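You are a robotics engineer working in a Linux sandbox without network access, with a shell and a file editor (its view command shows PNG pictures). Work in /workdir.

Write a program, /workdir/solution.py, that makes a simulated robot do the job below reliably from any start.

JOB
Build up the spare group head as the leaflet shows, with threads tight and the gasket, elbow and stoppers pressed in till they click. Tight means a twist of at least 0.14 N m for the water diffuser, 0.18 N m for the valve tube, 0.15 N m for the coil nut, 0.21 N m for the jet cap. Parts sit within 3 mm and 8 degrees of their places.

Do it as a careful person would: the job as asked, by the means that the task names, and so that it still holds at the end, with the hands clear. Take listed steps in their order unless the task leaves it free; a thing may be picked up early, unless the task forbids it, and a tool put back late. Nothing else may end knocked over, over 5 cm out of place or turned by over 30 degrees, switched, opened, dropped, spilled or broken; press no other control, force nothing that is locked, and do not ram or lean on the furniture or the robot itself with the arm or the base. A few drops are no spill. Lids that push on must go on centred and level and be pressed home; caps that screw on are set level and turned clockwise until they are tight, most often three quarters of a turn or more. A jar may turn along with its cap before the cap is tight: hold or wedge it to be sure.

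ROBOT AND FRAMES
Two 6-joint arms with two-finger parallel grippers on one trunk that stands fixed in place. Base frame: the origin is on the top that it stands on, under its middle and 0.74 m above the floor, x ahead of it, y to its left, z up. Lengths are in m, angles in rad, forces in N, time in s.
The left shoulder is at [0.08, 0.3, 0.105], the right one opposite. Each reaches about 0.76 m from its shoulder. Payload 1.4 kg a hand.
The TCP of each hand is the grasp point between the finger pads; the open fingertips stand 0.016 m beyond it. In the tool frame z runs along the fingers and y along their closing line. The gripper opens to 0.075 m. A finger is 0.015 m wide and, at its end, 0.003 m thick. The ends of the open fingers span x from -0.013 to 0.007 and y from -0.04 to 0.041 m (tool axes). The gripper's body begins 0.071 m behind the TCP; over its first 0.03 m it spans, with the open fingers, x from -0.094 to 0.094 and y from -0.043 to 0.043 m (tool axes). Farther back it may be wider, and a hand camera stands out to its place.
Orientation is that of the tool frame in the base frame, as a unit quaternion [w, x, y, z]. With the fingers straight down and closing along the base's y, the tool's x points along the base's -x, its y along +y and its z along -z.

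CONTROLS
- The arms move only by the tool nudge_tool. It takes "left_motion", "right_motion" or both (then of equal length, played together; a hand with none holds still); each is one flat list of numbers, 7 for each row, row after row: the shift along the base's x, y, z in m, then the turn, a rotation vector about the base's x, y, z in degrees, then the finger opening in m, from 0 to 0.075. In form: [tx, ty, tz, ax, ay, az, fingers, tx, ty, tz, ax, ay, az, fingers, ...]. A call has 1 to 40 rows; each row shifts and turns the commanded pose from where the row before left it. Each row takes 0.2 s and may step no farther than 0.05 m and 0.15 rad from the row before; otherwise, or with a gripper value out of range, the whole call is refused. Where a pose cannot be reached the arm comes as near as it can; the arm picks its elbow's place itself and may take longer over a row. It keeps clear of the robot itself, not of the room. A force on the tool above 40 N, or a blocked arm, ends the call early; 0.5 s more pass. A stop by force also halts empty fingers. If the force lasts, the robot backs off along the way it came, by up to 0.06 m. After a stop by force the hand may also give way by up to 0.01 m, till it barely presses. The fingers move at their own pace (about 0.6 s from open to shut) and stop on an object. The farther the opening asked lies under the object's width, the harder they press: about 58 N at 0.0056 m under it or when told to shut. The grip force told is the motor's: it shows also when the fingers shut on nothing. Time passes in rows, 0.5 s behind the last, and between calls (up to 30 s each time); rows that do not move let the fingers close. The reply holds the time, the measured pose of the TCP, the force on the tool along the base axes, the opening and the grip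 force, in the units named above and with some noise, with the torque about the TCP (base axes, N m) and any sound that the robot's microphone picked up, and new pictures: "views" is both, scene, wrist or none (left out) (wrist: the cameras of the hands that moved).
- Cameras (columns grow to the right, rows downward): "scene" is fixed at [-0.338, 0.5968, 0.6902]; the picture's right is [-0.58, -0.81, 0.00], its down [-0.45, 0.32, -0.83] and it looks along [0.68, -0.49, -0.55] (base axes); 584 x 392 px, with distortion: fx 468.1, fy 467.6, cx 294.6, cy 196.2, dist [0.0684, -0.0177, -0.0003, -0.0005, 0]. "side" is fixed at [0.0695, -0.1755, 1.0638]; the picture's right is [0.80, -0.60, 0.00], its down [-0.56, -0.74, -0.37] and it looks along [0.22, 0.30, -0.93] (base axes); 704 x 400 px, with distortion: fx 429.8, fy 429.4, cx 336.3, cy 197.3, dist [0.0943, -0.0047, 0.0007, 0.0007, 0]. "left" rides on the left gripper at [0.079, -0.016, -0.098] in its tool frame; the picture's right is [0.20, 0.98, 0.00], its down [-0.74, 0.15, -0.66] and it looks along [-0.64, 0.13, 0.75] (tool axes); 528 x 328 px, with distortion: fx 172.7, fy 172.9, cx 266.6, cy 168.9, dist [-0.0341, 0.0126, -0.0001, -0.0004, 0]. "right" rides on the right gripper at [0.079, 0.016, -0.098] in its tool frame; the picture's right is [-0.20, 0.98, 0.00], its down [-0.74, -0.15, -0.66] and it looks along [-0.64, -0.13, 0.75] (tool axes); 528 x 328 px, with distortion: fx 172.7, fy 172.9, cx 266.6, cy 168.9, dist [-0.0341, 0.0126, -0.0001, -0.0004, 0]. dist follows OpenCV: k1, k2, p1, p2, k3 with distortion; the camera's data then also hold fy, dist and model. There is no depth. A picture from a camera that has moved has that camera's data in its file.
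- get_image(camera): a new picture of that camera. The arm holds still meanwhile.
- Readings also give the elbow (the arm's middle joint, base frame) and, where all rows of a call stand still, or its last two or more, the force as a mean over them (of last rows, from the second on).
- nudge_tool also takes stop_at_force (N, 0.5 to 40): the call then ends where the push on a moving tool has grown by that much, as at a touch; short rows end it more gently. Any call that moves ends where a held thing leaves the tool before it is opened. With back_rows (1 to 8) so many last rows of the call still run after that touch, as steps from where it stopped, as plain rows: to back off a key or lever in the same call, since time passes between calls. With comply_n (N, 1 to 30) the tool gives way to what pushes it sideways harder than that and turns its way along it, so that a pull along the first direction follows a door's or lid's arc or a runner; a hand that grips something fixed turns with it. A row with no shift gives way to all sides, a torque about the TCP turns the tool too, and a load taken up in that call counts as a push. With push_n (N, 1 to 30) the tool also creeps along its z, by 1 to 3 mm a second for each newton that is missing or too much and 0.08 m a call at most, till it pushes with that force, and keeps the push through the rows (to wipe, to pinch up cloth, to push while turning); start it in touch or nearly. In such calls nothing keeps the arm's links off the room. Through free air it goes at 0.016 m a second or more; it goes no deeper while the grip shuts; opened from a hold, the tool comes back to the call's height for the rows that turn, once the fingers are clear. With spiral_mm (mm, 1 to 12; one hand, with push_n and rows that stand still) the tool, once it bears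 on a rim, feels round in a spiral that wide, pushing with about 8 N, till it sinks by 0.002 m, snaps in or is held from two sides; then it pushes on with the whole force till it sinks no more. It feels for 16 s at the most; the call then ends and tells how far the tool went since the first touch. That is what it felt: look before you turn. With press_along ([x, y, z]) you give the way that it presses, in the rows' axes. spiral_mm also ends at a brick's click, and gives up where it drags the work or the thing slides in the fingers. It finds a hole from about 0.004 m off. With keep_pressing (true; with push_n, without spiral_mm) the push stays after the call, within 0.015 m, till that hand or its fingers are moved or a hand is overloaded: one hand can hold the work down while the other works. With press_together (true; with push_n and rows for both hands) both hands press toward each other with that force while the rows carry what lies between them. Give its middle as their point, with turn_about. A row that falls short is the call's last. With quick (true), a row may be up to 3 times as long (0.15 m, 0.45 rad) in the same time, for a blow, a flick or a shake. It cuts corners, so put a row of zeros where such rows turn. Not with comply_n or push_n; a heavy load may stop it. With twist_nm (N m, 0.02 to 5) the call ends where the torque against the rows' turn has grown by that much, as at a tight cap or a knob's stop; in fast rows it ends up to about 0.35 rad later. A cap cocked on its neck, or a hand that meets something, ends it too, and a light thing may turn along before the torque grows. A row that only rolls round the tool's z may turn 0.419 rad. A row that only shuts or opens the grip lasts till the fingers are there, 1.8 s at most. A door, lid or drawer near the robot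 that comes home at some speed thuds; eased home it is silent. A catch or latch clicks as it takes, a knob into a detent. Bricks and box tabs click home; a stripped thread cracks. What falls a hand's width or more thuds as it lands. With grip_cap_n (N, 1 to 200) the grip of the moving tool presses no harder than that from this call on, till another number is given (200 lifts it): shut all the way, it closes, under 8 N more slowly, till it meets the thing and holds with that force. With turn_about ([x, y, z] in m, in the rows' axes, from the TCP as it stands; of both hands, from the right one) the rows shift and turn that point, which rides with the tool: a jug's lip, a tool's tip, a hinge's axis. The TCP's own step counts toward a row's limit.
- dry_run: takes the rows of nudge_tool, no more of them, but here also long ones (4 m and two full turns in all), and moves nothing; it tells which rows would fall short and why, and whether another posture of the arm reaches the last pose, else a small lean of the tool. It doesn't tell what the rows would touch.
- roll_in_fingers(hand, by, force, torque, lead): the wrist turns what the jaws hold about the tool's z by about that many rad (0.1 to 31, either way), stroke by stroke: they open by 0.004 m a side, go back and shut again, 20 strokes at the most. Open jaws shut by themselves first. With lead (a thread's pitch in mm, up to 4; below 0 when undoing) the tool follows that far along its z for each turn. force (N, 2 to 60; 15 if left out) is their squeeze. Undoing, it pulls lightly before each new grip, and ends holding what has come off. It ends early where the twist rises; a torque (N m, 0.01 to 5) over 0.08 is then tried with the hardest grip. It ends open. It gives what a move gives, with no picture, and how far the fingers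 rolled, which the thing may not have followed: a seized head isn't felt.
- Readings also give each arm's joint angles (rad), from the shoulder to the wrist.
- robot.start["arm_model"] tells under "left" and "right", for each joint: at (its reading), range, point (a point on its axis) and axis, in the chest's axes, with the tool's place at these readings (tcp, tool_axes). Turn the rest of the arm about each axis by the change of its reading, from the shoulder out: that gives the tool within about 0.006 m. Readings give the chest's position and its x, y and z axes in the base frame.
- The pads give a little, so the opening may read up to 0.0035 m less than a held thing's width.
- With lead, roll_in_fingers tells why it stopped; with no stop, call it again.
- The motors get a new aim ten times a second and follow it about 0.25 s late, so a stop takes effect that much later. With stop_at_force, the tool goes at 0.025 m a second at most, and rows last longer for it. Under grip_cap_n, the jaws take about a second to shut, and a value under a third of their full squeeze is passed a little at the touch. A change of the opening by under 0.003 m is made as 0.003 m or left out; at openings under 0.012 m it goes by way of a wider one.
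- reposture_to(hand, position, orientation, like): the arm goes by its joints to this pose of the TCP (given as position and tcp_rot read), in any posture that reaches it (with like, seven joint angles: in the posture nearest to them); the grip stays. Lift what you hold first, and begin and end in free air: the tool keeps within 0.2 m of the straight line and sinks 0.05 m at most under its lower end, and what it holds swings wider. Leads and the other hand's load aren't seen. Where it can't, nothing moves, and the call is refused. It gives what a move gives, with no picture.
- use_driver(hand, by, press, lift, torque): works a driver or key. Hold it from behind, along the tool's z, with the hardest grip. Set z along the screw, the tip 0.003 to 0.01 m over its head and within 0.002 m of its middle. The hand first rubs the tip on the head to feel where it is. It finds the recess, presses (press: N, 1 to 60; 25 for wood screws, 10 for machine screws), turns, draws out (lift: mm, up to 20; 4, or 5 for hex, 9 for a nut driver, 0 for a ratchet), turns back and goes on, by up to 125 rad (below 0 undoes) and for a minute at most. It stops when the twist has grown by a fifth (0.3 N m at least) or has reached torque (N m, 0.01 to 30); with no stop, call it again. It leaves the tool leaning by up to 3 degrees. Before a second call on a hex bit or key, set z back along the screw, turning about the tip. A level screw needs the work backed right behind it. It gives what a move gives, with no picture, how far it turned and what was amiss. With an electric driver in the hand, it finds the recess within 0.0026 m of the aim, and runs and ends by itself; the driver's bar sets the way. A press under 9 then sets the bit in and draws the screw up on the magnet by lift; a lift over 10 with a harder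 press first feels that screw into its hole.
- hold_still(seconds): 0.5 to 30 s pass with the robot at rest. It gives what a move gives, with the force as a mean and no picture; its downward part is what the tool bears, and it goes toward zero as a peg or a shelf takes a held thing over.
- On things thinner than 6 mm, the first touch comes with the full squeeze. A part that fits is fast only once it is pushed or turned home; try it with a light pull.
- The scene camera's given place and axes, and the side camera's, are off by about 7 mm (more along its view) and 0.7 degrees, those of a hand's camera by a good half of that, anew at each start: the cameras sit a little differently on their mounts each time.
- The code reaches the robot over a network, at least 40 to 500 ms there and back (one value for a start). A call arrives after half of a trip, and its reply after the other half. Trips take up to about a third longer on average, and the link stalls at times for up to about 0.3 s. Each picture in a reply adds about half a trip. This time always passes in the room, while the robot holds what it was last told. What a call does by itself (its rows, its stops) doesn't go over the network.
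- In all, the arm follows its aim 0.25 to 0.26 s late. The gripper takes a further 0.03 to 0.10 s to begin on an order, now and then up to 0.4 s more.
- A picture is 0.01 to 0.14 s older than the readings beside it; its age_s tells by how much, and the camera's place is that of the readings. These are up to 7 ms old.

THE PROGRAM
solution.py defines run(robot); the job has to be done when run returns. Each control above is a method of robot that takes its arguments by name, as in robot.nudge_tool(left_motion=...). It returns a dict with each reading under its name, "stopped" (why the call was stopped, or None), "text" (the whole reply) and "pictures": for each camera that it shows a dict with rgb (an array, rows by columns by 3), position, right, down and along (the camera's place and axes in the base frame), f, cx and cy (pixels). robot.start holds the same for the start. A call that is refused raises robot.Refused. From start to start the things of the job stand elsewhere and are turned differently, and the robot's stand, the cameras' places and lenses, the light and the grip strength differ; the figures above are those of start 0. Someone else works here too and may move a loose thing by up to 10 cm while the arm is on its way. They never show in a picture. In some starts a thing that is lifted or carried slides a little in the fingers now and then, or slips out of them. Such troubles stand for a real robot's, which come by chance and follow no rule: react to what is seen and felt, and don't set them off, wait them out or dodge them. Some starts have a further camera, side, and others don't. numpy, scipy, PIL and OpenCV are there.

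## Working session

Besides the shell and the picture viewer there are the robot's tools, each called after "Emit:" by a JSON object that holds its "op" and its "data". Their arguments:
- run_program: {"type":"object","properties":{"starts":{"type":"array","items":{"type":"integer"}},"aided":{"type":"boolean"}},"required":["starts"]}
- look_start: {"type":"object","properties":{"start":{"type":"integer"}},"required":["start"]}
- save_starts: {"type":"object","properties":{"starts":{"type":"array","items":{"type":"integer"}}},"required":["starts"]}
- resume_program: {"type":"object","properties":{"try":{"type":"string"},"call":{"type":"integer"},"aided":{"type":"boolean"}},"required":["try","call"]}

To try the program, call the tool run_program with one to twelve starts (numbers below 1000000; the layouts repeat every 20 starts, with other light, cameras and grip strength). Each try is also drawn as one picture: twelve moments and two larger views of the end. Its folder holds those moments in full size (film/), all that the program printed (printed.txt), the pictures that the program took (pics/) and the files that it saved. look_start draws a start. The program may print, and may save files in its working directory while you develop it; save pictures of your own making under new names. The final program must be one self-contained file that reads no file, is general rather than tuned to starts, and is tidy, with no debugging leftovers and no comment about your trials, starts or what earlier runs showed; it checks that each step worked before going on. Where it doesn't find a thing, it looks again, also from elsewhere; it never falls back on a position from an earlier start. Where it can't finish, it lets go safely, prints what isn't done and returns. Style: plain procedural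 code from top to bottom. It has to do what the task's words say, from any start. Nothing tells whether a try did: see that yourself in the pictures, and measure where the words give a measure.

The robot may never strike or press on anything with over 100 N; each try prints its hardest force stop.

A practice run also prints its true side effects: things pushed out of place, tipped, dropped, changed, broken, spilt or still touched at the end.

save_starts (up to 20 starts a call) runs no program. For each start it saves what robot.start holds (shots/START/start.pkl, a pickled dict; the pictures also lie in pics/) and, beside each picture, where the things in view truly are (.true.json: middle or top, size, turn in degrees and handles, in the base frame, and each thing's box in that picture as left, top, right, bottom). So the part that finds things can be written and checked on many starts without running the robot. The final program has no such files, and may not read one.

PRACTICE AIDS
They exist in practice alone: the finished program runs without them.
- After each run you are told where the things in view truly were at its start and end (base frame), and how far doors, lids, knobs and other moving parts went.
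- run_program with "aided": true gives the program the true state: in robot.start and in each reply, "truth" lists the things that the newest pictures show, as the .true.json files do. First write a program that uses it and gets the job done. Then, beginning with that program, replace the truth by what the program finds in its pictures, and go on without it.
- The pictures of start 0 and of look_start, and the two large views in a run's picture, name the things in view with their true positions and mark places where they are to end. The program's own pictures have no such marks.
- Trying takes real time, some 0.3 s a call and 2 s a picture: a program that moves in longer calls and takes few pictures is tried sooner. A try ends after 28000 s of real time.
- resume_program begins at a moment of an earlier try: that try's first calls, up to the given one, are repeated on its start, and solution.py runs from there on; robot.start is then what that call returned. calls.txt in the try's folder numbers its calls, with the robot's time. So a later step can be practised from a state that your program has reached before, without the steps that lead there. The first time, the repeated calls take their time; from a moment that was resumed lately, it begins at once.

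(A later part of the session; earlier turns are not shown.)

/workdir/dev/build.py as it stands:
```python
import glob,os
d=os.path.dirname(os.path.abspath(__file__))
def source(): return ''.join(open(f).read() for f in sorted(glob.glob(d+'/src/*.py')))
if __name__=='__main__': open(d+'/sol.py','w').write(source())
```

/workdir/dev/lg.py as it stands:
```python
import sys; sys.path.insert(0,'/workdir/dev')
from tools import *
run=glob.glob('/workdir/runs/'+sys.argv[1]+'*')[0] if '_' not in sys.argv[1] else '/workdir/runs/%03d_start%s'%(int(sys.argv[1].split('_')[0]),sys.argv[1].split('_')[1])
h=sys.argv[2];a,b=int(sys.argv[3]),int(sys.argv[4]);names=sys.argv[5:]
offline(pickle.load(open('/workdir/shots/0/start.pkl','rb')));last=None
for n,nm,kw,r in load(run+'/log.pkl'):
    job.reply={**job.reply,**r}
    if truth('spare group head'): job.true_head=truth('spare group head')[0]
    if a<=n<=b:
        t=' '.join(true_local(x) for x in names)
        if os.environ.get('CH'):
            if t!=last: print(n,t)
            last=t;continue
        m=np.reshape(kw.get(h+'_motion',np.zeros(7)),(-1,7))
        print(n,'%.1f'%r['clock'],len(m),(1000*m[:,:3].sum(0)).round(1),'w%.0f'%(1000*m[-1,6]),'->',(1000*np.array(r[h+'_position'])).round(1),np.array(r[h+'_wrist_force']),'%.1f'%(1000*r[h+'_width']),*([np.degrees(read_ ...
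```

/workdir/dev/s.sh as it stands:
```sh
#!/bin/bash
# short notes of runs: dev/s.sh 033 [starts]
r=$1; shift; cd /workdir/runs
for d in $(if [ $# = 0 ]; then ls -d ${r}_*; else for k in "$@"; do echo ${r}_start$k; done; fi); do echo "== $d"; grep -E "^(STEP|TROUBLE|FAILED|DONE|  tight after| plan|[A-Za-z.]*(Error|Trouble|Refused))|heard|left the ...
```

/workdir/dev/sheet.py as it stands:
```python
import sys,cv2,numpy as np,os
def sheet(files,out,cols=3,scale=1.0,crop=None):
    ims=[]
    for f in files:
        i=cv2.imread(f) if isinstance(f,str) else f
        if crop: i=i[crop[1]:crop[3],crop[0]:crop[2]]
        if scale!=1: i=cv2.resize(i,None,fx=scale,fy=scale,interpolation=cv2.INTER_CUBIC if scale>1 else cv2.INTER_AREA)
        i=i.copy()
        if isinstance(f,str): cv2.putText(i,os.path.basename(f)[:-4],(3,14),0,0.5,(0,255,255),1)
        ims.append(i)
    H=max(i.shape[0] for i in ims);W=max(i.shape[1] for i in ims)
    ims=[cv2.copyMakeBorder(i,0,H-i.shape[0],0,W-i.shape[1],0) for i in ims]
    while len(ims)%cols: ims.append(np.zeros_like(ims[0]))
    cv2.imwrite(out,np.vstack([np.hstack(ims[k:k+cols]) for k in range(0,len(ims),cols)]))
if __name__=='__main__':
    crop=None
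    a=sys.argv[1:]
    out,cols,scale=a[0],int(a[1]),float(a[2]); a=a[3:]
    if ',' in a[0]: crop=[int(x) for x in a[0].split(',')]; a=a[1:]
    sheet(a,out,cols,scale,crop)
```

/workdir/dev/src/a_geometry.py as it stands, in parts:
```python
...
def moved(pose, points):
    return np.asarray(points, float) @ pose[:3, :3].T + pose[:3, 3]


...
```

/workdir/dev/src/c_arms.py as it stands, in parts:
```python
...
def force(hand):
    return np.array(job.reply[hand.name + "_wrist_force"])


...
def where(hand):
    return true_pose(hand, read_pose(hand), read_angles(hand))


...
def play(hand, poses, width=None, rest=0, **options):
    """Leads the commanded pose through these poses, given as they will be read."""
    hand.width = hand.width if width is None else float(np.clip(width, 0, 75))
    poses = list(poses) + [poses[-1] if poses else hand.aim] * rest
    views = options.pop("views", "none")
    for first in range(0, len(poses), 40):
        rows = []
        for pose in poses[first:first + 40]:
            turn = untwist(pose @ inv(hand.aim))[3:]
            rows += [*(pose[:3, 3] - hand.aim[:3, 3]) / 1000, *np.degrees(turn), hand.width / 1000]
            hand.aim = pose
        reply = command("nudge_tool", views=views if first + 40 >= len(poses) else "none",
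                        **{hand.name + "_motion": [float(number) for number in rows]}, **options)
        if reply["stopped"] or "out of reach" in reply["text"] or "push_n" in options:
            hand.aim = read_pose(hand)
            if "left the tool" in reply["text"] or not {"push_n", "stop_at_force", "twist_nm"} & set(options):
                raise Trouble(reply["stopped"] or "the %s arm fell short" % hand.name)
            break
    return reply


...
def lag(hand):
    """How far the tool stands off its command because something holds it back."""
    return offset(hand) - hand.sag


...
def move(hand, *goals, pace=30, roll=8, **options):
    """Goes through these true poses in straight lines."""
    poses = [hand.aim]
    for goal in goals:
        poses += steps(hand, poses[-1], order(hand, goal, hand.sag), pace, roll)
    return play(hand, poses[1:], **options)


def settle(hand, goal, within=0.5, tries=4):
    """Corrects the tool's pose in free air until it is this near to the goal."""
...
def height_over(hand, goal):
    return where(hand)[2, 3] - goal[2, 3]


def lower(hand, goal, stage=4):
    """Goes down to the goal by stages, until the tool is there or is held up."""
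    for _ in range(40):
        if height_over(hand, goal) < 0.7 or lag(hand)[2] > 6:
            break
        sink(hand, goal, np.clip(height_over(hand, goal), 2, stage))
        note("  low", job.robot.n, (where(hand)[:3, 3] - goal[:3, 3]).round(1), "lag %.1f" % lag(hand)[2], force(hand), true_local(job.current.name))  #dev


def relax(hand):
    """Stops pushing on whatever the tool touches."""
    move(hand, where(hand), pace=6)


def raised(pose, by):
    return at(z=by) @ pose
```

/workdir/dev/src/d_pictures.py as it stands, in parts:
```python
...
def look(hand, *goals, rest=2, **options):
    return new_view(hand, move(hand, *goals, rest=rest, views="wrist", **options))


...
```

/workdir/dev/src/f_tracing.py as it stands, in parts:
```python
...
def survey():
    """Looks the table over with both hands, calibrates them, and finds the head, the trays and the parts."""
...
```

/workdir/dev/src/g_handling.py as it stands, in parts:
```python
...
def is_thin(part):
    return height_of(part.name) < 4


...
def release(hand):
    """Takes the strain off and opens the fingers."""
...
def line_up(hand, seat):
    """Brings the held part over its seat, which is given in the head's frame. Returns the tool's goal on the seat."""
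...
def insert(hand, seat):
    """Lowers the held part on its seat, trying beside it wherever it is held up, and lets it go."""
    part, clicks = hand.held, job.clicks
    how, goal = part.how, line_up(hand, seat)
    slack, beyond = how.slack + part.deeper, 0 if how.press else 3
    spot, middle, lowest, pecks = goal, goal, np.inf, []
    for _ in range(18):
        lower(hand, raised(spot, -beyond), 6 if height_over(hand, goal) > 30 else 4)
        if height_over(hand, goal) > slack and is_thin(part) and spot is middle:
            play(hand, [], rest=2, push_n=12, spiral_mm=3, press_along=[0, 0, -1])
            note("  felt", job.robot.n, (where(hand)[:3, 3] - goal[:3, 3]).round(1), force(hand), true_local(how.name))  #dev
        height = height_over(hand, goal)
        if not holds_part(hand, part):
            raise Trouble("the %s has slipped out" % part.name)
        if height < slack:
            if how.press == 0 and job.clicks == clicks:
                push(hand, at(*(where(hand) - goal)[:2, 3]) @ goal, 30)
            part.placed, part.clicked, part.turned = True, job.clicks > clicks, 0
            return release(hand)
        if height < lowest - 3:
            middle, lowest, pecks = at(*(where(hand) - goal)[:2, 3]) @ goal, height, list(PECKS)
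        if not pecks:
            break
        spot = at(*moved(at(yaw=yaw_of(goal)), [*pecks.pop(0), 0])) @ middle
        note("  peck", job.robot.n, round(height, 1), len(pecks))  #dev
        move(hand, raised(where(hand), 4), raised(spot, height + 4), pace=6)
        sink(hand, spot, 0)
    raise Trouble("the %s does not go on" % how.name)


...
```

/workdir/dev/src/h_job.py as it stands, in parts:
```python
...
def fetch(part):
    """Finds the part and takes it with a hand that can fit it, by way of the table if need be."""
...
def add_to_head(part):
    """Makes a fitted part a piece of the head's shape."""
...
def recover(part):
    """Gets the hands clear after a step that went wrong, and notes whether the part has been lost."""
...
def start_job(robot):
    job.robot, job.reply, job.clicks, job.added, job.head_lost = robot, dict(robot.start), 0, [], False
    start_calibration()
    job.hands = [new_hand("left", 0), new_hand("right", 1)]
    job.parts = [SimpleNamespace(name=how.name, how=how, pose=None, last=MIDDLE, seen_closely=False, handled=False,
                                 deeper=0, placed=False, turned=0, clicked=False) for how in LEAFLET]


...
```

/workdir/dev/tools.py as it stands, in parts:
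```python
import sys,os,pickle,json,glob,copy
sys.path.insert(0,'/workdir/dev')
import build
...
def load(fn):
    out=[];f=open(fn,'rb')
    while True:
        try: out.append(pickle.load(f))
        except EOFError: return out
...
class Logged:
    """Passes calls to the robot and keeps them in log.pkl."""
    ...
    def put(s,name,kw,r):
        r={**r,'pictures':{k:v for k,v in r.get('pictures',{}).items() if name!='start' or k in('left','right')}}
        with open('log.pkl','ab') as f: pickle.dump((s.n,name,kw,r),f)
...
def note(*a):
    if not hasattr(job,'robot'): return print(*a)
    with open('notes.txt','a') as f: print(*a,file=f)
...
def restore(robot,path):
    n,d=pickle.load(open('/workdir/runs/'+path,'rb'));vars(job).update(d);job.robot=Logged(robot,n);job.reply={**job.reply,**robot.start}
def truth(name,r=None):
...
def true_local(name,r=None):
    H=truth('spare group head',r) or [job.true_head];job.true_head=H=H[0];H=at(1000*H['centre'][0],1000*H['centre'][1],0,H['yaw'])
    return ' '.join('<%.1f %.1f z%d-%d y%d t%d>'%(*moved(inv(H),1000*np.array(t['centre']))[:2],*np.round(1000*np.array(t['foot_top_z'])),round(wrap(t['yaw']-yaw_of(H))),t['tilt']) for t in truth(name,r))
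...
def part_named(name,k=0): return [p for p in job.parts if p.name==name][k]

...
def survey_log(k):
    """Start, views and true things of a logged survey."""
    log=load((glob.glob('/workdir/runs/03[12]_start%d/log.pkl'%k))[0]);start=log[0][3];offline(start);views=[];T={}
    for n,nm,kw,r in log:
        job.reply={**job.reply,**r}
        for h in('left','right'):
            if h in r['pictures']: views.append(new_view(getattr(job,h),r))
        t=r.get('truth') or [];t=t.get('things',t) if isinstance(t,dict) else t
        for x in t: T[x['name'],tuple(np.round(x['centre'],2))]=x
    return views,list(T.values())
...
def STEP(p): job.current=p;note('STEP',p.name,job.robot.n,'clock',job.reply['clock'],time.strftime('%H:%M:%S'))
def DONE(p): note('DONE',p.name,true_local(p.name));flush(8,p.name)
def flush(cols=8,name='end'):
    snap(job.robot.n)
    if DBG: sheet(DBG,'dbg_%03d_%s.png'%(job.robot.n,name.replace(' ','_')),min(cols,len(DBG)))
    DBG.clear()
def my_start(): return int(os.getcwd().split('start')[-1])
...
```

```bash
cd /workdir; for k in 1 5; do awk '/STEP valve seal/,/^DONE valve seal/' runs/034_start$k/notes.txt | cut -c1-130 | grep -v obs; done; W=170 dev/s.sh 034 1 5 3 4 | grep -v "^STEP"
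```

```text
STEP valve seal 292 clock 596.7 11:21:20
 plan 292 left cost 0.0 lean 0 direct
  pick m0.73 n104 err [-8.9  7.3  0. ] yaw 90 tilt 0.1/0
  gripped 300 26.4 35.9 [-1.   0.5 -1.3]
  low m0.52 n96 err [-10.2   6.7  -0. ] yaw 90 tilt 0.1/0
  held [-0.5 -0. ]:0.36 m0.35 n96 err [-8.8  7.   0.9] yaw 90 tilt 0.2/0
  held [-0.5 -0. ]:0.36 m0.36 n96 err [-6.3  3.9  1.6] yaw 89 tilt 0.2/1
  held [0. 0.]:0.47 m0.47 n96 err [-5.7  3.6  1.9] yaw 89 tilt 0.5/2
  over 308 <8.5 -1.3 z59-63 y-109 t1>
  low 309 [-0.1  0.4 11.7] lag 2.0 [ 0.   1.7 -0.5] <7.6 -1.7 z56-59 y-109 t1>
  low 310 [ 0.   0.  11.5] lag 5.8 [ 0.5 -0.1  3.9] <7.6 -1.7 z56-59 y-109 t1>
  low 311 [-0.   0.4 11. ] lag 9.4 [-1.5  2.5  2.2] <7.6 -1.7 z56-59 y-109 t1>
  #312 nudge_tool: the left tool went since the first touch: [0.0002, 0.0001, -0.0001]
  felt 312 [0.5 0.4 7.3] [-2.  -0.1  7.3] <8.5 -1.3 z56-59 y-110 t1>
  peck 312 7.3 9
  low 315 [ 0.8 -1.9 10.6] lag 0.4 [ 0.9 -0.8  7. ] <8.5 -1.3 z55-59 y-109 t2>
  low 316 [ 0.6 -2.1 10.1] lag 3.9 [-0.4  0.2  9. ] <8.5 -1.3 z55-59 y-109 t2>
  low 317 [ 0.6 -1.3  7.8] lag 5.5 [-0.3  1.1  7.6] <8.1 -0.4 z53-57 y-109 t2>
  low 318 [ 0.8 -1.3  7.4] lag 9.1 [ 0.6 -2.7 10.3] <8.1 -0.4 z52-57 y-109 t2>
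  peck 318 4.4 8
  low 321 [-1.4  1.2  7.7] lag 0.3 [ 0.1 -0.5  7.7] <8.1 -0.4 z52-57 y-108 t2>
  low 322 [-1.7  1.1  7.6] lag 4.2 [-0.5 -0.1  8.8] <8.1 -0.4 z52-57 y-109 t2>
  low 323 [-1.5  1.2  6.6] lag 7.3 [-0.1 -0.7 11.2] <8.1 -0.4 z52-56 y-109 t2>
  open 325 <8.1 -0.4 z52-56 y-109 t2>
  insp 3 m0.52 n0 err [-5.9  3.4 -1.2] yaw 90 tilt 0.0/2
  inspect [0.23 0.28 0.35 0.4  0.47 0.52 0.51 0.49 0.47 0.41 0.33 0.24 0.22] <8.1 -0.4 z52-56 y-109 t2>
DONE valve seal <8.1 -0.4 z52-56 y-109 t2>
STEP valve seal 346 clock 698.8 11:23:13
 plan 346 left cost 0.2 lean 0 direct
  pick m0.75 n101 err [-3.3  0.6  0.6] yaw 90 tilt 0.0/0
  gripped 357 26.4 32.7 [ 0.2 -0.1  0.5]
  low m0.63 n90 err [-3.3  0.3  0.4] yaw 90 tilt 0.1/0
  held [0. 0.]:0.38 m0.38 n90 err [-2.9  0.2  1.1] yaw 90 tilt 0.2/0
  held [-0.5 -0. ]:0.44 m0.40 n90 err [-3.  -1.   0.8] yaw 90 tilt 0.2/1
  held [-0.5 -0. ]:0.43 m0.42 n90 err [-2.7 -1.4  0.5] yaw 90 tilt 0.5/1
  over 365 <7.0 -0.7 z58-62 y170 t1>
  low 366 [ 1.  -0.8 13.9] lag 4.2 [-0.3  0.2  0.4] <7.8 -1.9 z58-62 y170 t1>
  low 367 [ 1.2 -1.1 10.9] lag 5.2 [ 0.2 -0.9  1.5] <7.8 -1.9 z56-59 y170 t1>
  low 368 [ 0.6 -1.   9.7] lag 8.0 [-0.4  0.8  2.4] <8.7 -2.2 z53-60 y172 t7>
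  #369 nudge_tool: the left tool went since the first touch: [-0.0003, 0.0001, -0.0023]
  felt 369 [ 1.3 -0.5  3.3] [-0.8  0.9  8.3] <8.0 -1.0 z46-62 y176 t20>
  open 371 <8.0 -1.0 z46-62 y175 t20>
  insp 10 m0.33 n0 err [-3.5 -0.2  5.8] yaw 86 tilt 0.0/20
  inspect [0.22 0.22 0.26 0.27 0.26 0.27 0.27 0.29 0.24 0.27 0.29 0.32 0.33] <8.0 -1.0 z46-62 y175 t20>
DONE valve seal <8.0 -1.0 z46-62 y175 t20>
== 034_start1
 plan 22 left cost 0.1 lean 0 direct
  tight after 1109
DONE water diffuser <-72.0 0.3 z44-56 y-118 t0>
 plan 87 left cost 0.0 lean 0 direct
DONE shower cup <-71.6 -0.5 z40-60 y-140 t0>
 plan 113 left cost 0.0 lean 0 direct
  #145 nudge_tool: heard: snap
DONE blue gasket <-72.0 0.3 z41-50 y-150 t0>
 plan 146 right cost 0.1 lean 0 direct
 plan 149 right cost 0.0 lean 0 direct
DONE flow jet <63.5 0.9 z40-62 y107 t0>
 plan 179 right cost 0.0 lean 0 direct
DONE jet strainer <64.4 1.4 z48-70 y-37 t0>
 plan 202 right cost 0.7 lean 0 direct
DONE copper ring <63.5 0.9 z46-59 y-78 t16>
 plan 228 right cost 0.0 lean 0 direct
  tight after 1032
DONE jet cap <64.0 0.0 z50-76 y-25 t0>
 plan 292 left cost 0.0 lean 0 direct
DONE valve seal <8.1 -0.4 z52-56 y-109 t2>
 plan 326 left cost 0.5 lean 0 direct
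TROUBLE 328 the valve plunger is not where it was <-152.2 428.6 z0-28 y-159 t0>
 plan 334 left cost 0.5 lean 0 direct
DONE valve plunger <8.1 -0.4 z48-76 y152 t0>
 plan 363 left cost 0.8 lean 0 direct
  tight after 1138
DONE valve tube <8.1 -0.4 z51-120 y-76 t0>
 plan 444 left cost 7.6 lean 15 direct
DONE solenoid coil <7.2 -5.3 z61-97 y-1 t0>
 plan 488 right cost 0.9 lean 5 direct
DONE coil washer <7.6 0.5 z97-99 y-31 t0>
 plan 511 right cost 0.9 lean 5 direct
  tight after 2186
DONE coil nut <8.1 -0.4 z98-108 y-55 t0>
 plan 603 right cost 1.2 lean 5 direct
  #629 nudge_tool: heard: snap
DONE drain elbow <8.9 6.8 z110-131 y-4 t0>
 plan 631 right cost 0.2 lean 0 direct
  #660 nudge_tool: heard: snap
DONE red stopper <109.3 32.1 z37-57 y-149 t0>
 plan 662 right cost 0.0 lean 0 direct
  #689 nudge_tool: heard: snap
DONE red stopper <109.3 32.1 z37-57 y-149 t0>
== 034_start5
 plan 22 left cost 0.1 lean 0 direct
  tight after 1084
DONE water diffuser <-72.3 -0.5 z44-56 y-169 t0>
 plan 139 left cost 0.1 lean 0 direct
DONE shower cup <-72.5 -1.5 z40-60 y141 t0>
 plan 167 left cost 0.0 lean 0 direct
  #203 nudge_tool: heard: snap
DONE blue gasket <-72.3 -0.5 z41-50 y172 t0>
 plan 204 right cost 0.2 lean 0 direct
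DONE flow jet <62.8 -0.2 z40-62 y-118 t0>
 plan 234 right cost 0.2 lean 0 direct
DONE jet strainer <63.1 0.8 z48-70 y32 t0>
 plan 259 right cost 0.7 lean 0 direct
DONE copper ring <62.8 -0.2 z48-50 y-110 t0>
 plan 285 right cost 0.4 lean 0 direct
  tight after 1092
DONE jet cap <63.8 -0.4 z50-76 y-147 t0>
 plan 346 left cost 0.2 lean 0 direct
DONE valve seal <8.0 -1.0 z46-62 y175 t20>
 plan 372 left cost 0.0 lean 0 direct
TROUBLE 374 the valve plunger is not where it was <93.0 253.0 z6-34 y-104 t0>
 plan 380 left cost 0.0 lean 0 direct
DONE valve plunger <7.3 0.2 z48-76 y-158 t0>
 plan 409 left cost 0.2 lean 0 direct
  tight after 1375
DONE valve tube <7.3 0.2 z51-120 y-62 t0>
 plan 512 left cost 12.5 lean 10 direct
DONE solenoid coil <8.0 -5.1 z61-97 y0 t0>
 plan 544 right cost 1.1 lean 5 direct
DONE coil washer <7.3 0.2 z97-99 y-62 t0>
 plan 572 right cost 1.4 lean 5 direct
  tight after 2178
DONE coil nut <7.0 -0.7 z98-108 y-82 t0>
 plan 664 right cost 3.2 lean 5 direct
  #688 nudge_tool: heard: snap
DONE drain elbow <8.7 6.1 z110-131 y-8 t0>
 plan 690 right cost 1.1 lean 5 direct
  #721 nudge_tool: heard: snap
DONE red stopper <108.2 32.8 z37-57 y-90 t0>
 plan 723 right cost 0.3 lean 0 direct
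  #751 nudge_tool: heard: snap
DONE red stopper <108.2 32.8 z37-57 y-90 t0>
== 034_start3
 plan 22 left cost 0.0 lean 0 direct
  tight after 1085
DONE water diffuser <-72.4 0.9 z44-56 y74 t0>
 plan 87 left cost 0.0 lean 0 direct
DONE shower cup <-71.2 0.2 z40-60 y29 t0>
 plan 114 left cost 0.0 lean 0 direct
  #147 nudge_tool: heard: snap
DONE blue gasket <-72.4 0.9 z41-50 y39 t0>
 plan 148 right cost 0.5 lean 0 direct
 plan 151 right cost 0.1 lean 0 direct
 plan 153 right cost 0.3 lean 0 direct
 plan 155 right cost 0.1 lean 0 direct
DONE flow jet <64.2 -1.3 z40-62 y109 t0>
 plan 182 right cost 0.0 lean 0 direct
DONE jet strainer <64.2 -1.3 z48-70 y175 t0>
 plan 208 right cost 0.5 lean 0 direct
DONE copper ring <63.9 -0.3 z48-50 y120 t0>
 plan 236 right cost 0.1 lean 0 direct
TROUBLE 271 row 1 steps farther than a row can; nothing moved <60.9 6.1 z48-83 y16 t16>
TROUBLE 274 the right arm fell short <58.8 -0.8 z48-83 y67 t14>
TROUBLE 275 the right arm fell short <58.8 -0.8 z48-83 y67 t14>
TROUBLE 276 the right arm fell short <58.8 -0.8 z48-83 y67 t14>
TROUBLE 277 the right arm fell short <58.8 -0.8 z48-83 y67 t14>
TROUBLE 278 the right arm fell short <58.8 -0.8 z48-83 y67 t14>
TROUBLE 279 the right arm fell short <58.8 -0.8 z48-83 y67 t14>
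TROUBLE 280 the right arm fell short <58.8 -0.8 z48-83 y67 t14>
== 034_start4
 plan 22 left cost 0.0 lean 0 direct
  tight after 1085
DONE water diffuser <-71.8 -0.2 z44-56 y-161 t0>
 plan 77 left cost 0.1 lean 0 direct
DONE shower cup <-71.2 -1.4 z40-60 y159 t0>
 plan 102 left cost 0.0 lean 0 direct
  #137 nudge_tool: heard: snap
DONE blue gasket <-71.8 -0.2 z41-50 y-10 t0>
 plan 138 right cost 7.3 lean 15 direct
DONE flow jet <64.3 -0.7 z40-62 y-40 t0>
 plan 169 right cost 4.8 lean 15 direct
DONE jet strainer <63.6 0.5 z48-70 y48 t0>
 plan 194 right cost 4.2 lean 15 direct
DONE copper ring <64.6 0.2 z48-50 y-83 t0>
 plan 221 right cost 4.5 lean 15 direct
TROUBLE 260 the fingers missed the jet cap <-2.0 -101.4 z0-29 y163 t90>
TROUBLE 270 the fingers missed the jet cap <-2.0 -101.4 z0-29 y163 t90>
TROUBLE 280 the fingers missed the jet cap <-2.0 -101.4 z0-29 y163 t90>
TROUBLE 292 the fingers missed the jet cap <-2.0 -101.4 z0-29 y163 t90>
TROUBLE 302 the fingers missed the jet cap <-2.0 -101.4 z0-29 y163 t90>
TROUBLE 312 the fingers missed the jet cap <-2.0 -101.4 z0-29 y163 t90>
TROUBLE 323 the fingers missed the jet cap <-2.0 -101.4 z0-29 y163 t90>
TROUBLE 334 the fingers missed the jet cap <-2.0 -101.4 z0-29 y163 t90>
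```

```bash
cd /workdir; awk '/STEP jet cap/,/^TROUBLE 274/' runs/034_start3/notes.txt | cut -c1-190 | grep -v obs; echo;  awk '/STEP jet cap/,/^TROUBLE 270/' runs/034_start4/notes.txt | cut -c1-170 | grep -v obs
```

```text
STEP jet cap 236 clock 416.9 11:18:32
 plan 236 right cost 0.1 lean 0 direct
  pick m0.35 n113 err [-7.8 -2.1 -0.2] yaw 1 tilt 0.1/0
  gripped 246 28.1 34.7 [-0.9  0.2 -3.4]
  low m0.38 n76 err [-8.2 -2.1 -0.3] yaw 0 tilt 0.6/0
  held [0. 0.]:0.52 m0.52 n76 err [-8.1 -1.7 -0.5] yaw 1 tilt 1.2/0
  held [ 0. -2.]:0.45 m0.23 n77 err [-7.   0.1  2.2] yaw 0 tilt 0.5/2
  held [0. 0.]:0.45 m0.45 n81 err [-8.5  0.8  0.7] yaw 1 tilt 0.4/3
  over 254 <64.6 0.9 z66-94 y-1 t3>
  low 255 [ 0.6  2.  15.6] lag -2.3 [ 0.2 -0.7 -0.9] <64.5 -2.2 z66-94 y0 t3>
  low 256 [-0.3 -0.9  7.7] lag -6.3 [-0.3  0.5 -0.1] <64.6 0.9 z58-86 y-1 t3>
  low 257 [-0.4  0.5  6.1] lag -3.8 [-1.  -1.3 -0.9] <63.9 -0.3 z57-85 y-1 t3>
  low 258 [-2.1 -2.   3.8] lag -2.2 [1.  1.3 1.6] <65.9 3.4 z55-81 y-1 t0>
  low 259 [-1.7 -2.1  3.3] lag 1.1 [-1.   0.3  2. ] <65.9 3.4 z55-81 y-1 t0>
  low 260 [-1.6 -2.   3.3] lag 4.4 [-1.1  0.   4.2] <65.9 3.4 z55-81 y0 t1>
  low 261 [-1.5 -2.3  3.1] lag 7.6 [-1.1 -0.2  5.1] <65.9 3.4 z55-81 y0 t1>
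  open 263 <66.9 6.9 z47-84 y1 t17>
TROUBLE 271 row 1 steps farther than a row can; nothing moved <60.9 6.1 z48-83 y16 t16>
  #274 nudge_tool: right hand out of reach, approached as far as the arm can: row 1 (row 1: joint 6 at its end (1 is at the shoulder); short by 0.001 m and 0.07 rad)
TROUBLE 274 the right arm fell short <58.8 -0.8 z48-83 y67 t14>

STEP jet cap 221 clock 426.8 11:18:02
 plan 221 right cost 4.5 lean 15 direct
  pick m0.47 n119 err [ -0.8 -11.1  -0.5] yaw 118 tilt 0.1/0
  gripped 231 28.2 33.2 [ 0.  -0.9 -6. ]
  low m0.48 n76 err [ -1.3 -11.1  -0.7] yaw 118 tilt 0.6/1
  held [0. 0.]:0.51 m0.51 n76 err [ -1.4 -11.3   0. ] yaw 118 tilt 1.7/2
  held [0.5 0. ]:0.40 m0.38 n76 err [ 8.2 -4.9  0.3] yaw 118 tilt 2.5/4
  held [0. 0.]:0.44 m0.44 n76 err [ 7.7 -6.2 -0.3] yaw 118 tilt 1.5/2
  over 239 <57.1 -18.5 z55-82 y-49 t2>
  low 240 [ -2.3 -20.    3.9] lag -14.4 [-0.3 -4.5  4.4] <56.8 -19.4 z55-82 y-50 t1>
  low 241 [ -2.4 -20.3   3. ] lag -11.3 [-0.9 -5.3  4.8] <56.8 -19.4 z55-81 y-50 t0>
  low 242 [ -2.3 -20.2   2.8] lag -8.4 [-1.  -6.1  7.8] <56.8 -19.4 z55-81 y-50 t0>
  low 243 [ -2.5 -20.3   2.7] lag -5.7 [-1.9 -6.1  7.3] <56.8 -19.4 z55-81 y-50 t0>
  low 244 [ -2.5 -20.3   2.5] lag -3.2 [-0.4 -4.6  8.2] <56.8 -19.4 z55-81 y-50 t0>
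  low 245 [ -2.7 -20.7   2.3] lag -0.9 [-3.2 -8.1  7.1] <56.8 -19.4 z55-81 y-50 t1>
  low 246 [ -2.7 -20.5   2.2] lag 1.3 [-1.6 -8.  10.1] <56.8 -19.4 z55-81 y-50 t1>
  low 247 [ -2.7 -20.4   2.2] lag 3.5 [-1.6 -6.9  9. ] <56.8 -19.4 z55-81 y-50 t0>
  low 248 [ -2.6 -20.5   2. ] lag 5.5 [-1.8 -7.7 10.3] <56.8 -19.4 z55-81 y-50 t0>
  low 249 [ -2.6 -20.5   2. ] lag 7.5 [-1.3 -5.6 11.9] <56.8 -19.4 z55-81 y-50 t0>
  open 251 <-2.0 -101.4 z0-29 y163 t90>
TROUBLE 260 the fingers missed the jet cap <-2.0 -101.4 z0-29 y163 t90>
  inspect [0. 0. 0. 0. 0. 0. 0. 0. 0. 0. 0. 0. 0. 0.] <-2.0 -101.4 z0-29 y163 t90>
  insp 1 m0.08 n0 err [ 45.2 108.   50.4] yaw -165 tilt 0.0/90
  insp 1 m0.08 n0 err [ 45.2 108.   50.4] yaw -165 tilt 0.0/90
  inspect [ 0.06  0.06  0.06  0.08  0.07  0.05  0.04  0.03  0.03  0.02  0.01 -0.01 -0.02 -0.03] <-2.0 -101.4 z0-29 y163 t90>
  elsewhere [(array([292., -15.,  15.]), np.float64(0.5)), (array([292., -13.,  15.]), np.float64(0.46))]
TROUBLE 270 the fingers missed the jet cap <-2.0 -101.4 z0-29 y163 t90>
```

```bash
cd /workdir; J=1 python dev/lg.py 34_4 right 224 241 "jet cap" "jet strainer"; J=1 python dev/lg.py 34_3 right 247 258 "jet cap" "jet strainer"
```

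```text
224 433.4 3 [  1.5  -0.9 -21.4] w41 -> [ 350.1 -202.    29.2] [ 0.3 -0.7  1.1] 40.6 [ 17.   6. 120.  38.  92.  18.] <-5.8 -303.1 z6-32 y-106 t0> <63.6 0.5 z48-70 y48 t0> 
225 434.3 1 [ 0.1 -0.9  0. ] w41 -> [ 350.7 -203.    29.2] [-0.2  0.5 -0.3] 40.6 [ 17.   6. 120.  38.  92.  18.] <-5.8 -303.1 z6-32 y-106 t0> <63.6 0.5 z48-70 y48 t0> 
226 435.1 1 [-0.5  0.1  0. ] w41 -> [ 348.9 -203.2   27.5] [-0.3 -1.  -0.8] 40.6 [ 17.   6. 120.  38.  92.  18.] <-5.8 -303.1 z6-32 y-106 t0> <63.6 0.5 z48-70 y48 t0> 
227 436.3 3 [  0.4   0.1 -12.1] w41 -> [ 350.5 -202.7   24. ] [0.  0.9 6.5] 40.6 [ 17.   7. 120.  37.  92.  18.] <-5.8 -303.1 z6-32 y-106 t0> <63.6 0.5 z48-70 y48 t0> 
228 437.1 1 [ 0.1 -0.1  0. ] w41 -> [ 350.6 -202.9   24. ] [-0.1  0.   5.8] 40.6 [ 17.   7. 120.  37.  92.  18.] <-5.8 -303.1 z6-32 y-106 t0> <63.6 0.5 z48-70 y48 t0> 
229 438.0 1 [0.  0.1 0. ] w41 -> [ 350.6 -202.9   24. ] [-0.4  0.1  6. ] 40.6 [ 17.   7. 120.  37.  92.  18.] <-5.8 -303.1 z6-32 y-106 t0> <63.6 0.5 z48-70 y48 t0> 
230 438.8 1 [0.  0.1 0. ] w41 -> [ 350.4 -202.7   23.9] [-2.3 -0.1  6.4] 40.6 [ 17.   7. 120.  37.  92.  17.] <-5.8 -303.1 z6-32 y-106 t0> <63.6 0.5 z48-70 y48 t0> 
231 441.6 8 [0. 0. 0.] w0 -> [ 350.9 -203.6   23.8] [-0.2 -0.4  6. ] 28.2 [ 17.   6. 121.  37.  93.  17.] <-6.1 -304.1 z6-32 y-106 t1> <63.6 0.5 z48-70 y48 t0> 
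232 443.3 5 [-0.8 -1.2 26.1] w0 -> [ 347.4 -205.    38.6] [ 0.7 -0.1 -0.8] 28.2 [ 17.   5. 118.  42.  93.  17.] <-9.2 -304.2 z20-47 y-106 t2> <63.6 0.5 z48-70 y48 t0> 
233 446.6 13 [-16.  311.6  53.2] w0 -> [332.7  94.8  93. ] [-1.  -4.3 -0.7] 28.2 [56. 50. 40. 77. 92. -0.] <62.3 -14.8 z69-100 y-50 t6> <65.4 3.1 z47-75 y44 t18> 
234 448.0 4 [-1.3 10.7  0. ] w0 -> [333.1  94.6  93.1] [ 0.8 -2.5  1.7] 28.2 [55. 46. 46. 72. 89. -1.] <62.1 -15.7 z70-98 y-50 t4> <65.4 3.1 z47-75 y44 t18> 
235 449.6 4 [ -2.8   2.7 -12.3] w0 -> [328.7  90.6  77.8] [ 0.3 -4.7  2.2] 28.2 [55. 43. 56. 65. 88. -1.] <57.1 -18.5 z55-82 y-50 t2> <64.8 1.2 z48-72 y45 t6> 
236 450.8 1 [ 1.6  0.2 -1.2] w0 -> [328.8  90.6  77.6] [-2.  -6.6  0.8] 28.2 [55. 43. 56. 65. 88. -1.] <57.1 -18.5 z55-82 y-50 t2> <64.8 1.2 z48-72 y45 t6> 
237 451.6 1 [1.5 0.  0. ] w0 -> [328.9  90.5  77.7] [-2.1 -6.1  1.5] 28.2 [55. 43. 56. 65. 88. -1.] <57.1 -18.5 z55-82 y-50 t2> <64.8 1.2 z48-72 y45 t6> 
238 452.4 1 [1.4 0.  0. ] w0 -> [328.9  90.5  77.6] [-1.3 -5.   1.2] 28.2 [55. 43. 56. 65. 88. -1.] <57.1 -18.5 z55-82 y-50 t2> <64.8 1.2 z48-72 y45 t6> 
239 453.2 1 [1.4 0.  0. ] w0 -> [329.2  90.5  78. ] [ 1.2 -1.9  3.6] 28.2 [55. 43. 56. 65. 88. -1.] <57.1 -18.5 z55-82 y-49 t2> <64.8 1.2 z48-72 y45 t6> 
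240 454.4 3 [ 1.6  4.2 -4. ] w0 -> [329.1  90.3  77.3] [-0.3 -4.5  4.4] 28.2 [55. 41. 59. 62. 88. -1.] <56.8 -19.4 z55-82 y-50 t1> <64.8 1.2 z48-72 y45 t6> 
241 455.6 2 [ 1.7  0.  -3.9] w0 -> [329.   90.1  76.5] [-0.9 -5.3  4.8] 28.2 [54. 40. 61. 61. 87. -1.] <56.8 -19.4 z55-81 y-50 t0> <64.8 1.2 z48-72 y45 t6> 
247 432.9 5 [-1.5  0.2 28.7] w0 -> [ 267.8 -264.9   51.7] [-0.1 -0.9 -1.4] 28.1 [  8.  -3. 124.  57.  91.  14.] <-108.6 262.7 z33-59 y-81 t0> <64.2 -1.3 z48-70 y175 t0> 
248 436.1 13 [-92.7 311.   51.5] w0 -> [175.5  45.5 104.3] [-0.9 -2.4 -2. ] 28.3 [72. 29. 72. 77. 91. -1.] <64.8 -0.0 z80-107 y-1 t2> <64.2 -1.3 z48-70 y175 t0> 
249 437.3 3 [-0.4  0.6  0. ] w0 -> [176.1  47.  101.5] [-0.7 -0.8 -1.2] 28.3 [72. 29. 73. 76. 91. -1.] <65.1 -1.0 z77-105 y-1 t2> <64.2 -1.3 z48-70 y175 t0> 
250 438.9 4 [  0.6  -1.3 -11.1] w0 -> [175.   45.9  91. ] [ 0.3 -0.2 -1.1] 28.3 [72. 28. 77. 72. 91. -1.] <64.6 0.9 z66-94 y-1 t3> <64.2 -1.3 z48-70 y175 t0> 
251 439.9 1 [ 1.   0.1 -0.4] w0 -> [175.9  46.6  90.8] [-0.4  0.7 -0.8] 28.3 [72. 28. 77. 72. 92. -1.] <63.9 -0.3 z66-94 y-1 t4> <64.2 -1.3 z48-70 y175 t0> 
252 440.6 1 [ 0.1 -0.6  0. ] w0 -> [176.1  44.8  90.9] [-0.4 -1.3 -0.2] 28.3 [72. 28. 77. 72. 92. -1.] <64.6 0.9 z66-94 y-1 t3> <64.2 -1.3 z48-70 y175 t0> 
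253 441.4 1 [-0.1  1.2  0. ] w0 -> [176.   45.5  90.7] [-0.6 -0.1 -0.2] 28.3 [72. 28. 77. 72. 91. -1.] <64.6 0.9 z66-94 y-1 t3> <64.2 -1.3 z48-70 y175 t0> 
254 442.2 1 [-0.   0.5  0. ] w0 -> [176.1  45.5  90.7] [ 0.5 -0.6 -2.1] 28.3 [72. 28. 77. 72. 91. -1.] <64.6 0.9 z66-94 y-1 t3> <64.2 -1.3 z48-70 y175 t0> 
255 443.2 2 [-0.  1. -4.] w0 -> [176.6  48.2  90.6] [ 0.2 -0.7 -0.9] 28.3 [72. 28. 77. 72. 91. -2.] <64.5 -2.2 z66-94 y0 t3> <64.2 -1.3 z48-70 y175 t0> 
256 444.1 2 [-0.5 -1.7 -4. ] w0 -> [175.8  45.4  82.6] [-0.3  0.5 -0.1] 28.3 [72. 28. 78. 70. 91. -1.] <64.6 0.9 z58-86 y-1 t3> <64.2 -1.3 z48-70 y175 t0> 
257 445.1 2 [ 0.3  1.1 -4. ] w0 -> [175.6  46.9  81.1] [-1.  -1.3 -0.9] 28.3 [72. 28. 79. 70. 92. -1.] <63.9 -0.3 z57-85 y-1 t3> <64.2 -1.3 z48-70 y175 t0> 
258 446.1 2 [ 0.5 -0.4 -4. ] w0 -> [174.   44.4  78.7] [1.  1.3 1.6] 28.1 [72. 28. 80. 69. 91. -1.] <65.9 3.4 z55-81 y-1 t0> <64.8 -0.0 z48-70 y177 t1> 
```

```bash
cd /workdir; cat > dev/t30.py <<'EOF'
# zoomed raw pictures: t30.py 034_start2 hand n1 n2 ...
import sys; sys.path.insert(0,'/workdir/dev')
from tools import *
L={n:r for n,_,kw,r in load('/workdir/runs/'+sys.argv[1]+'/log.pkl')};h=sys.argv[2];ims=[]
ns=[n for n in L if int(sys.argv[3])<=n<=int(sys.argv[4]) and h in L[n]['pictures']];print(ns)
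for n in ns:
    im=L[n]['pictures'][h]['rgb'][::-1,::-1,::-1];im=(255*(im/255)**.7).astype('u1')
    cx,cy=(264-(1 if h=='left' else -1)*0),int(os.environ.get('CY',150));r=int(os.environ.get('R',45))
    c=cv2.resize(im[cy-r:cy+r,cx-r:cx+r],(400,400),interpolation=cv2.INTER_CUBIC);cv2.putText(c,str(n),(2,14),0,.5,(0,255,255),1);ims.append(c)
sheet(ims,'/tmp/z.png',min(4,len(ims)))
EOF
python dev/t30.py 034_start1 left 292 326
```

```text
[295, 300, 301, 303, 304, 326]
```

View /tmp/z.png

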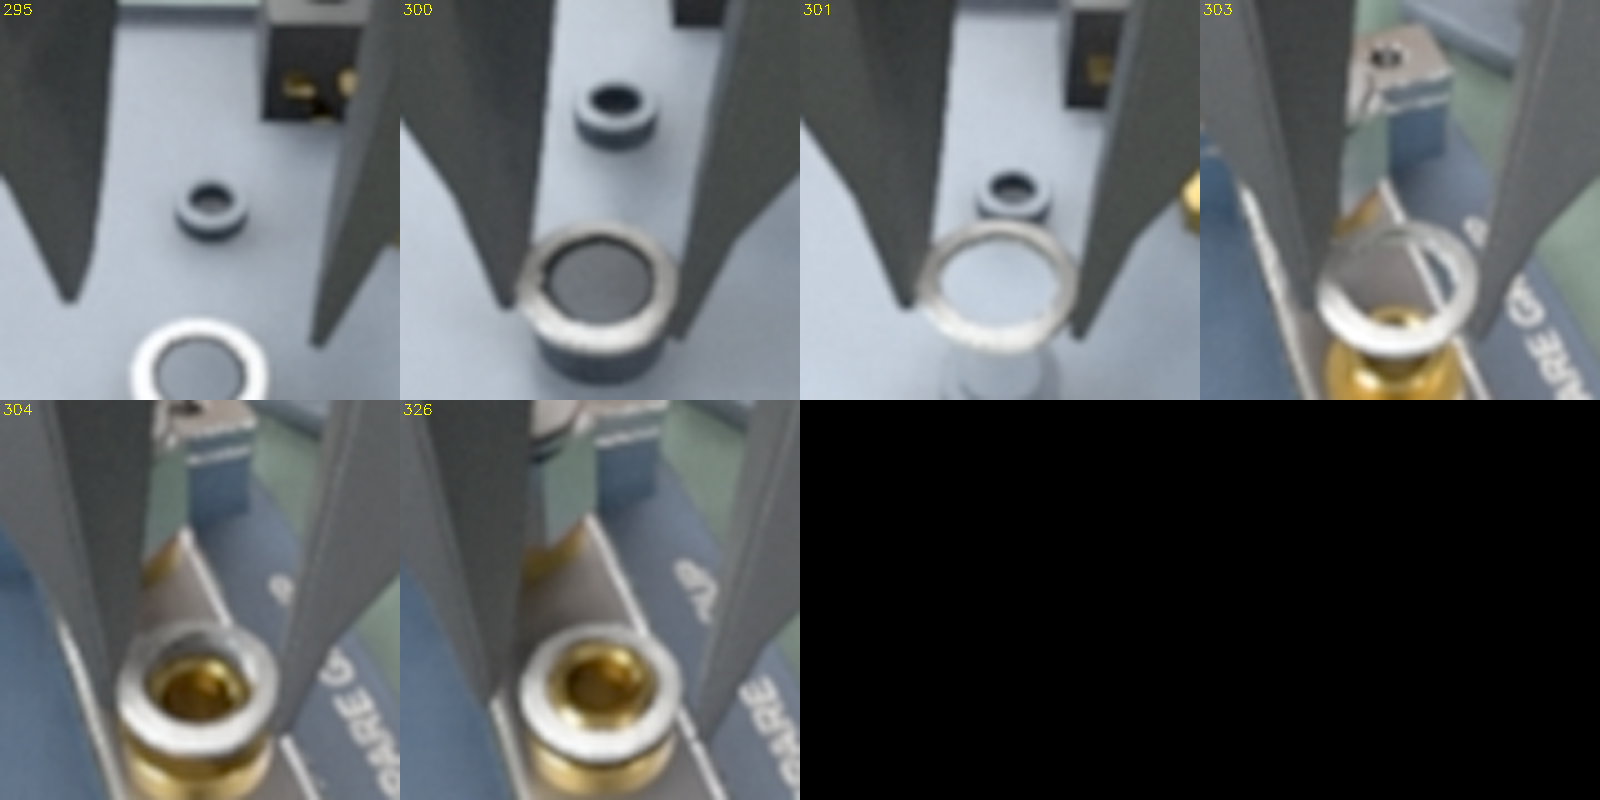

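```bash
cd /workdir; for k in 0 1 2 3 4 5; do awk '/^STEP/{n=$3; p=0; f=0} /^  peck/{p++} /^  felt/{f++} /^  over/{o=$3" "$4} /^DONE/{if(p+f>0) printf "%s:%d/%d[%s] ", n,p,f,o} END{print ""}' runs/034_start$k/notes.txt; done; sed -i 's/m=re.match(r.  held (\\S+):(\\S+) m(\\S+).,l)/m=re.match(r"  held (\\[.*\\]):(\\S+) m(\\S+)",l)/' dev/t28.py; python dev/t28.py 034 | cut -c1-62 | awk '{printf "%s%s", $0, (NR%2?" | ":"\n")}'
```

```text
cup:1/0[<-70.2 -1.7] strainer:3/0[<63.6 0.5] 
seal:2/1[<8.5 -1.3] coil:3/0[<6.3 -5.8] 
seal:2/1[<6.3 -0.4] stopper:1/0[<111.8 31.0] stopper:1/0[<109.6 31.4] 
ring:0/1[<64.8 -0.0] 
ring:0/1[<62.4 -0.2] 
seal:0/1[<7.0 -0.7] tube:2/0[<5.1 -0.2] 
blue gasket     t0 l lean  0 ahead   0.1 left  -0.3  [0. 0.]:0 | blue gasket     t1 l lean  0 ahead   0.3 left  -1.2  [0. 0.]:0
blue gasket     t2 l lean  0 ahead  -0.1 left   1.2  [0. 0.]:0 | blue gasket     t3 l lean  0 ahead  -2.0 left  -1.5  [0. 0.]:0
blue gasket     t4 l lean  0 ahead   0.9 left  -0.2  [0.5 0. ] | blue gasket     t5 l lean  0 ahead   1.2 left   0.0  [0. 0.]:0
coil nut        t1 r lean  5 ahead   0.3 left   0.5  [0. 0.]:0 | coil nut        t2 r lean 15 ahead  -0.5 left   2.1  [0.5 0. ]
coil nut        t5 r lean  5 ahead  -0.7 left   0.9  [0. 0.]:0 | coil washer     t1 r lean  5 ahead  -0.1 left   1.0  [0. 0.]:0
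coil washer     t2 l lean 15 ahead  -2.0 left   0.4  [0. 0.]:0 | coil washer     t5 r lean  5 ahead  -0.7 left   0.9  [0. 0.]:0
copper ring     t0 r lean  0 ahead  -0.0 left   1.0  [-0.5 -0. | copper ring     t1 r lean  0 ahead   1.6 left   1.1  [0.5 0. ]
copper ring     t2 r lean 15 ahead   0.2 left  -0.3  [-0.5 -0. | copper ring     t3 r lean  0 ahead   1.1 left   0.6  [0.5 0. ]
copper ring     t4 r lean 15 ahead  -1.1 left   0.9  [-0.5 -0. | copper ring     t5 r lean  0 ahead  -1.5 left   0.6  [-0.5 -0.
drain elbow     t1 r lean  5 ahead   0.1 left  -1.3  [0. 0.]:0 | drain elbow     t2 l lean 10 ahead  -2.5 left   2.0  [-0.5 -0.
drain elbow     t5 r lean  5 ahead  -1.1 left  -0.4  [-0.5 -0. | flow jet        t0 r lean  0 ahead   0.2 left  -0.4  [ 0. -2.]
flow jet        t1 r lean  0 ahead   0.1 left   1.0  [0. 0.]:0 | flow jet        t2 r lean 15 ahead   1.4 left  -0.3  [1. 0.]:0
flow jet        t3 r lean  0 ahead   1.6 left  -1.0  [0.5 0. ] | flow jet        t4 r lean 15 ahead   0.0 left   0.5  [1. 0.]:0
flow jet        t5 r lean  0 ahead  -0.5 left   0.4  [0. 0.]:0 | jet cap         t0 r lean  5 ahead   0.5 left   0.5  [0. 0.]:0
jet cap         t1 r lean  0 ahead   0.9 left   0.8  [0. 0.]:0 | jet cap         t2 r lean 15 ahead   0.2 left  -0.3  [ 0. -0.]
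jet cap         t3 r lean  0 ahead   0.1 left   0.4  [0. 0.]:0 | jet cap         t4 r lean 15 ahead -17.9 left  -9.9  [0. 0.]:0
jet cap         t5 r lean  0 ahead  -1.1 left   1.9  [0. 0.]:0 | jet strainer    t0 r lean  0 ahead   0.4 left  -1.3  [0. 0.]:0
jet strainer    t1 r lean  0 ahead   0.1 left   0.9  [0.5 0. ] | jet strainer    t2 r lean 15 ahead   0.5 left  -0.1  [0.5 0. ]
jet strainer    t3 r lean  0 ahead   1.0 left  -0.1  [0.5 0. ] | jet strainer    t4 r lean 15 ahead  -1.2 left   1.7  [0.5 0. ]
jet strainer    t5 r lean  0 ahead  -1.2 left   0.4  [0.5 0. ] | red stopper     t1 r lean  0 ahead  -0.1 left   0.6  [0. 0.]:0
red stopper     t1 r lean  0 ahead  -0.6 left   0.2  [0.5 0. ] | red stopper     t2 r lean 20 ahead   2.3 left  -1.1  [0. 0.]:0
red stopper     t2 r lean 25 ahead   0.6 left  -1.0  [1.5 0. ] | red stopper     t5 r lean  0 ahead  -0.2 left   1.6  [0.5 0. ]
red stopper     t5 r lean  5 ahead  -1.1 left   0.8  [ 0. -2.] | shower cup      t0 l lean  0 ahead  -2.1 left  -0.0  [0. 0.]:0
shower cup      t1 l lean  0 ahead  -0.1 left   0.9  [ 0. -4.] | shower cup      t2 l lean  0 ahead   0.7 left   0.2  [0. 0.]:0
shower cup      t3 l lean  0 ahead  -1.9 left  -2.0  [ 0.  -4. | shower cup      t4 l lean  0 ahead   2.1 left  -0.1  [0. 0.]:0
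shower cup      t5 l lean  0 ahead   2.1 left  -0.3  [0. 0.]:0 | solenoid coil   t1 l lean 15 ahead   0.0 left  -1.8  [-0.5 -0.
solenoid coil   t2 l lean 10 ahead  -0.5 left   1.7  [0. 0.]:0 | solenoid coil   t5 l lean 10 ahead   0.1 left   0.7  [0. 0.]:0
valve plunger   t1 l lean  0 ahead  -0.8 left  -0.3  [ 0. -2.] | valve plunger   t2 l lean  0 ahead  -1.4 left   0.1  [3.5 0. ]
valve plunger   t5 l lean  0 ahead  -0.7 left  -0.6  [-1.5 -0. | valve seal      t0 l lean  0 ahead   2.3 left   0.9  [0.5 0. ]
valve seal      t1 l lean  0 ahead   0.8 left  -1.3  [-0.5 -0. | valve seal      t2 l lean  0 ahead   1.0 left  -0.2  [-0.5 -0.
valve seal      t5 l lean  0 ahead   1.5 left  -0.4  [0. 0.]:0 | valve tube      t1 l lean  0 ahead  -0.8 left  -0.2  [ 0. -2.]
valve tube      t2 l lean  0 ahead  -0.0 left   1.1  [0. 0.]:0 | valve tube      t5 l lean  0 ahead   0.3 left  -2.4  [0. 0.]:0
water diffuser  t0 l lean  0 ahead   0.1 left   0.1  [0. 0.]:0 | water diffuser  t1 l lean  0 ahead   0.8 left  -0.3  [0.5 0. ]
water diffuser  t2 l lean  0 ahead   0.4 left  -0.3  [0.5 0. ] | water diffuser  t3 l lean  0 ahead  -1.1 left  -1.0  [0.5 0. ]
water diffuser  t4 l lean  0 ahead   0.4 left   0.4  [0.5 0. ] | water diffuser  t5 l lean  0 ahead   2.0 left  -1.3  [0.5 0. ]
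```

```bash
cd /workdir; python - <<'EOF'
def sub(f,a,b,n=1):
    s=open(f).read(); assert a in s,(f,a); open(f,'w').write(s.replace(a,b) if n==0 else s.replace(a,b,n))
c='dev/src/c_arms.py'
sub(c,''' or "push_n" in options:''',''':''')
sub(c,'''not {"push_n", "stop_at_force", "twist_nm"} & set(options)''','''"twist_nm" not in options''')
sub(c,"def lower(hand, goal, stage=4):","def lower(hand, goal, stage=4, most_lag=6):")
sub(c,"lag(hand)[2] > 6:","lag(hand)[2] > most_lag:")
sub(c,'''def relax(hand):''','''def wiggle(hand, radius):
    """Circles the command out to this radius and back, so that a part that bears lightly on a rim slides off it."""
    sizes = radius * np.minimum(1, 1.5 * np.sin(np.linspace(0, np.pi, 22)[1:]))
    play(hand, [at(*moved(at(yaw=45 * count), [size, 0, 0])) @ hand.aim for count, size in enumerate(sizes)])


def relax(hand):''')
g='dev/src/g_handling.py'
s=open(g).read();a=s.index("        if height_over(hand, goal) > slack and is_thin(part)");b=s.index("        height = height_over(hand, goal)")
open(g,'w').write(s[:a]+s[b:])
EOF
cat > solution.py <<'EOF'
import sys; sys.path.insert(0,'/workdir/dev')
from tools import *
def run(robot):
    start_job(Logged(robot));k=my_start();survey();rng=np.random.default_rng(k)
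    try:
      for name in ('valve seal','copper ring'):
        p=part_named(name);STEP(p);how=p.how
        for _ in range(3):
            try: hand,seat=fetch(p);break
            except Trouble as t: note('TROUBLE',t);recover(p)
        goal=line_up(hand,seat);rim={'valve seal':56,'copper ring':54}[name]-how.seat[2,3]
        for trial in range(8):
            off=np.r_[rng.uniform(-2,2,2)*(trial>0),0];spot=at(*off)@goal;L=(3,5)[trial%2]
            settle(hand,raised(spot,rim+4),.7,3)
            lower(hand,raised(spot,-2),2,L)
            look(hand,rest=1)
            note('T',trial,'L',L,'n',job.robot.n,'contact',(where(hand)-goal)[:3,3].round(1),'lag %.1f'%lag(hand)[2],force(hand),true_local(name))
            for r in (3,4.5,6,6):
                if height_over(hand,goal)<rim-2.5: break
                wiggle(hand,r);note('T   wig',r,(where(hand)-goal)[:3,3].round(1),'lag %.1f'%lag(hand)[2],force(hand),true_local(name))
                if lag(hand)[2]<L and height_over(hand,goal)>=rim-2.5:
                    lower(hand,raised(at(*(where(hand)-goal)[:2,3])@goal,-2),2,L);note('T   low',(where(hand)-goal)[:3,3].round(1),'lag %.1f'%lag(hand)[2],force(hand),true_local(name))
            if height_over(hand,goal)<rim-2.5:
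                lower(hand,raised(at(*(where(hand)-goal)[:2,3])@goal,-1),3,16);note('T   in',(where(hand)-goal)[:3,3].round(1),'lag %.1f'%lag(hand)[2],force(hand),true_local(name))
            if trial<7: move(hand,raised(at(*(where(hand)-goal)[:2,3])@goal,rim+6),pace=4)
        release(hand);move(hand,raised(where(hand),30));DONE(p);add_to_head(p)
    except Exception: note('FAILED',traceback.format_exc()[-900:])
    flush()
EOF
```

```text
(no output)
```

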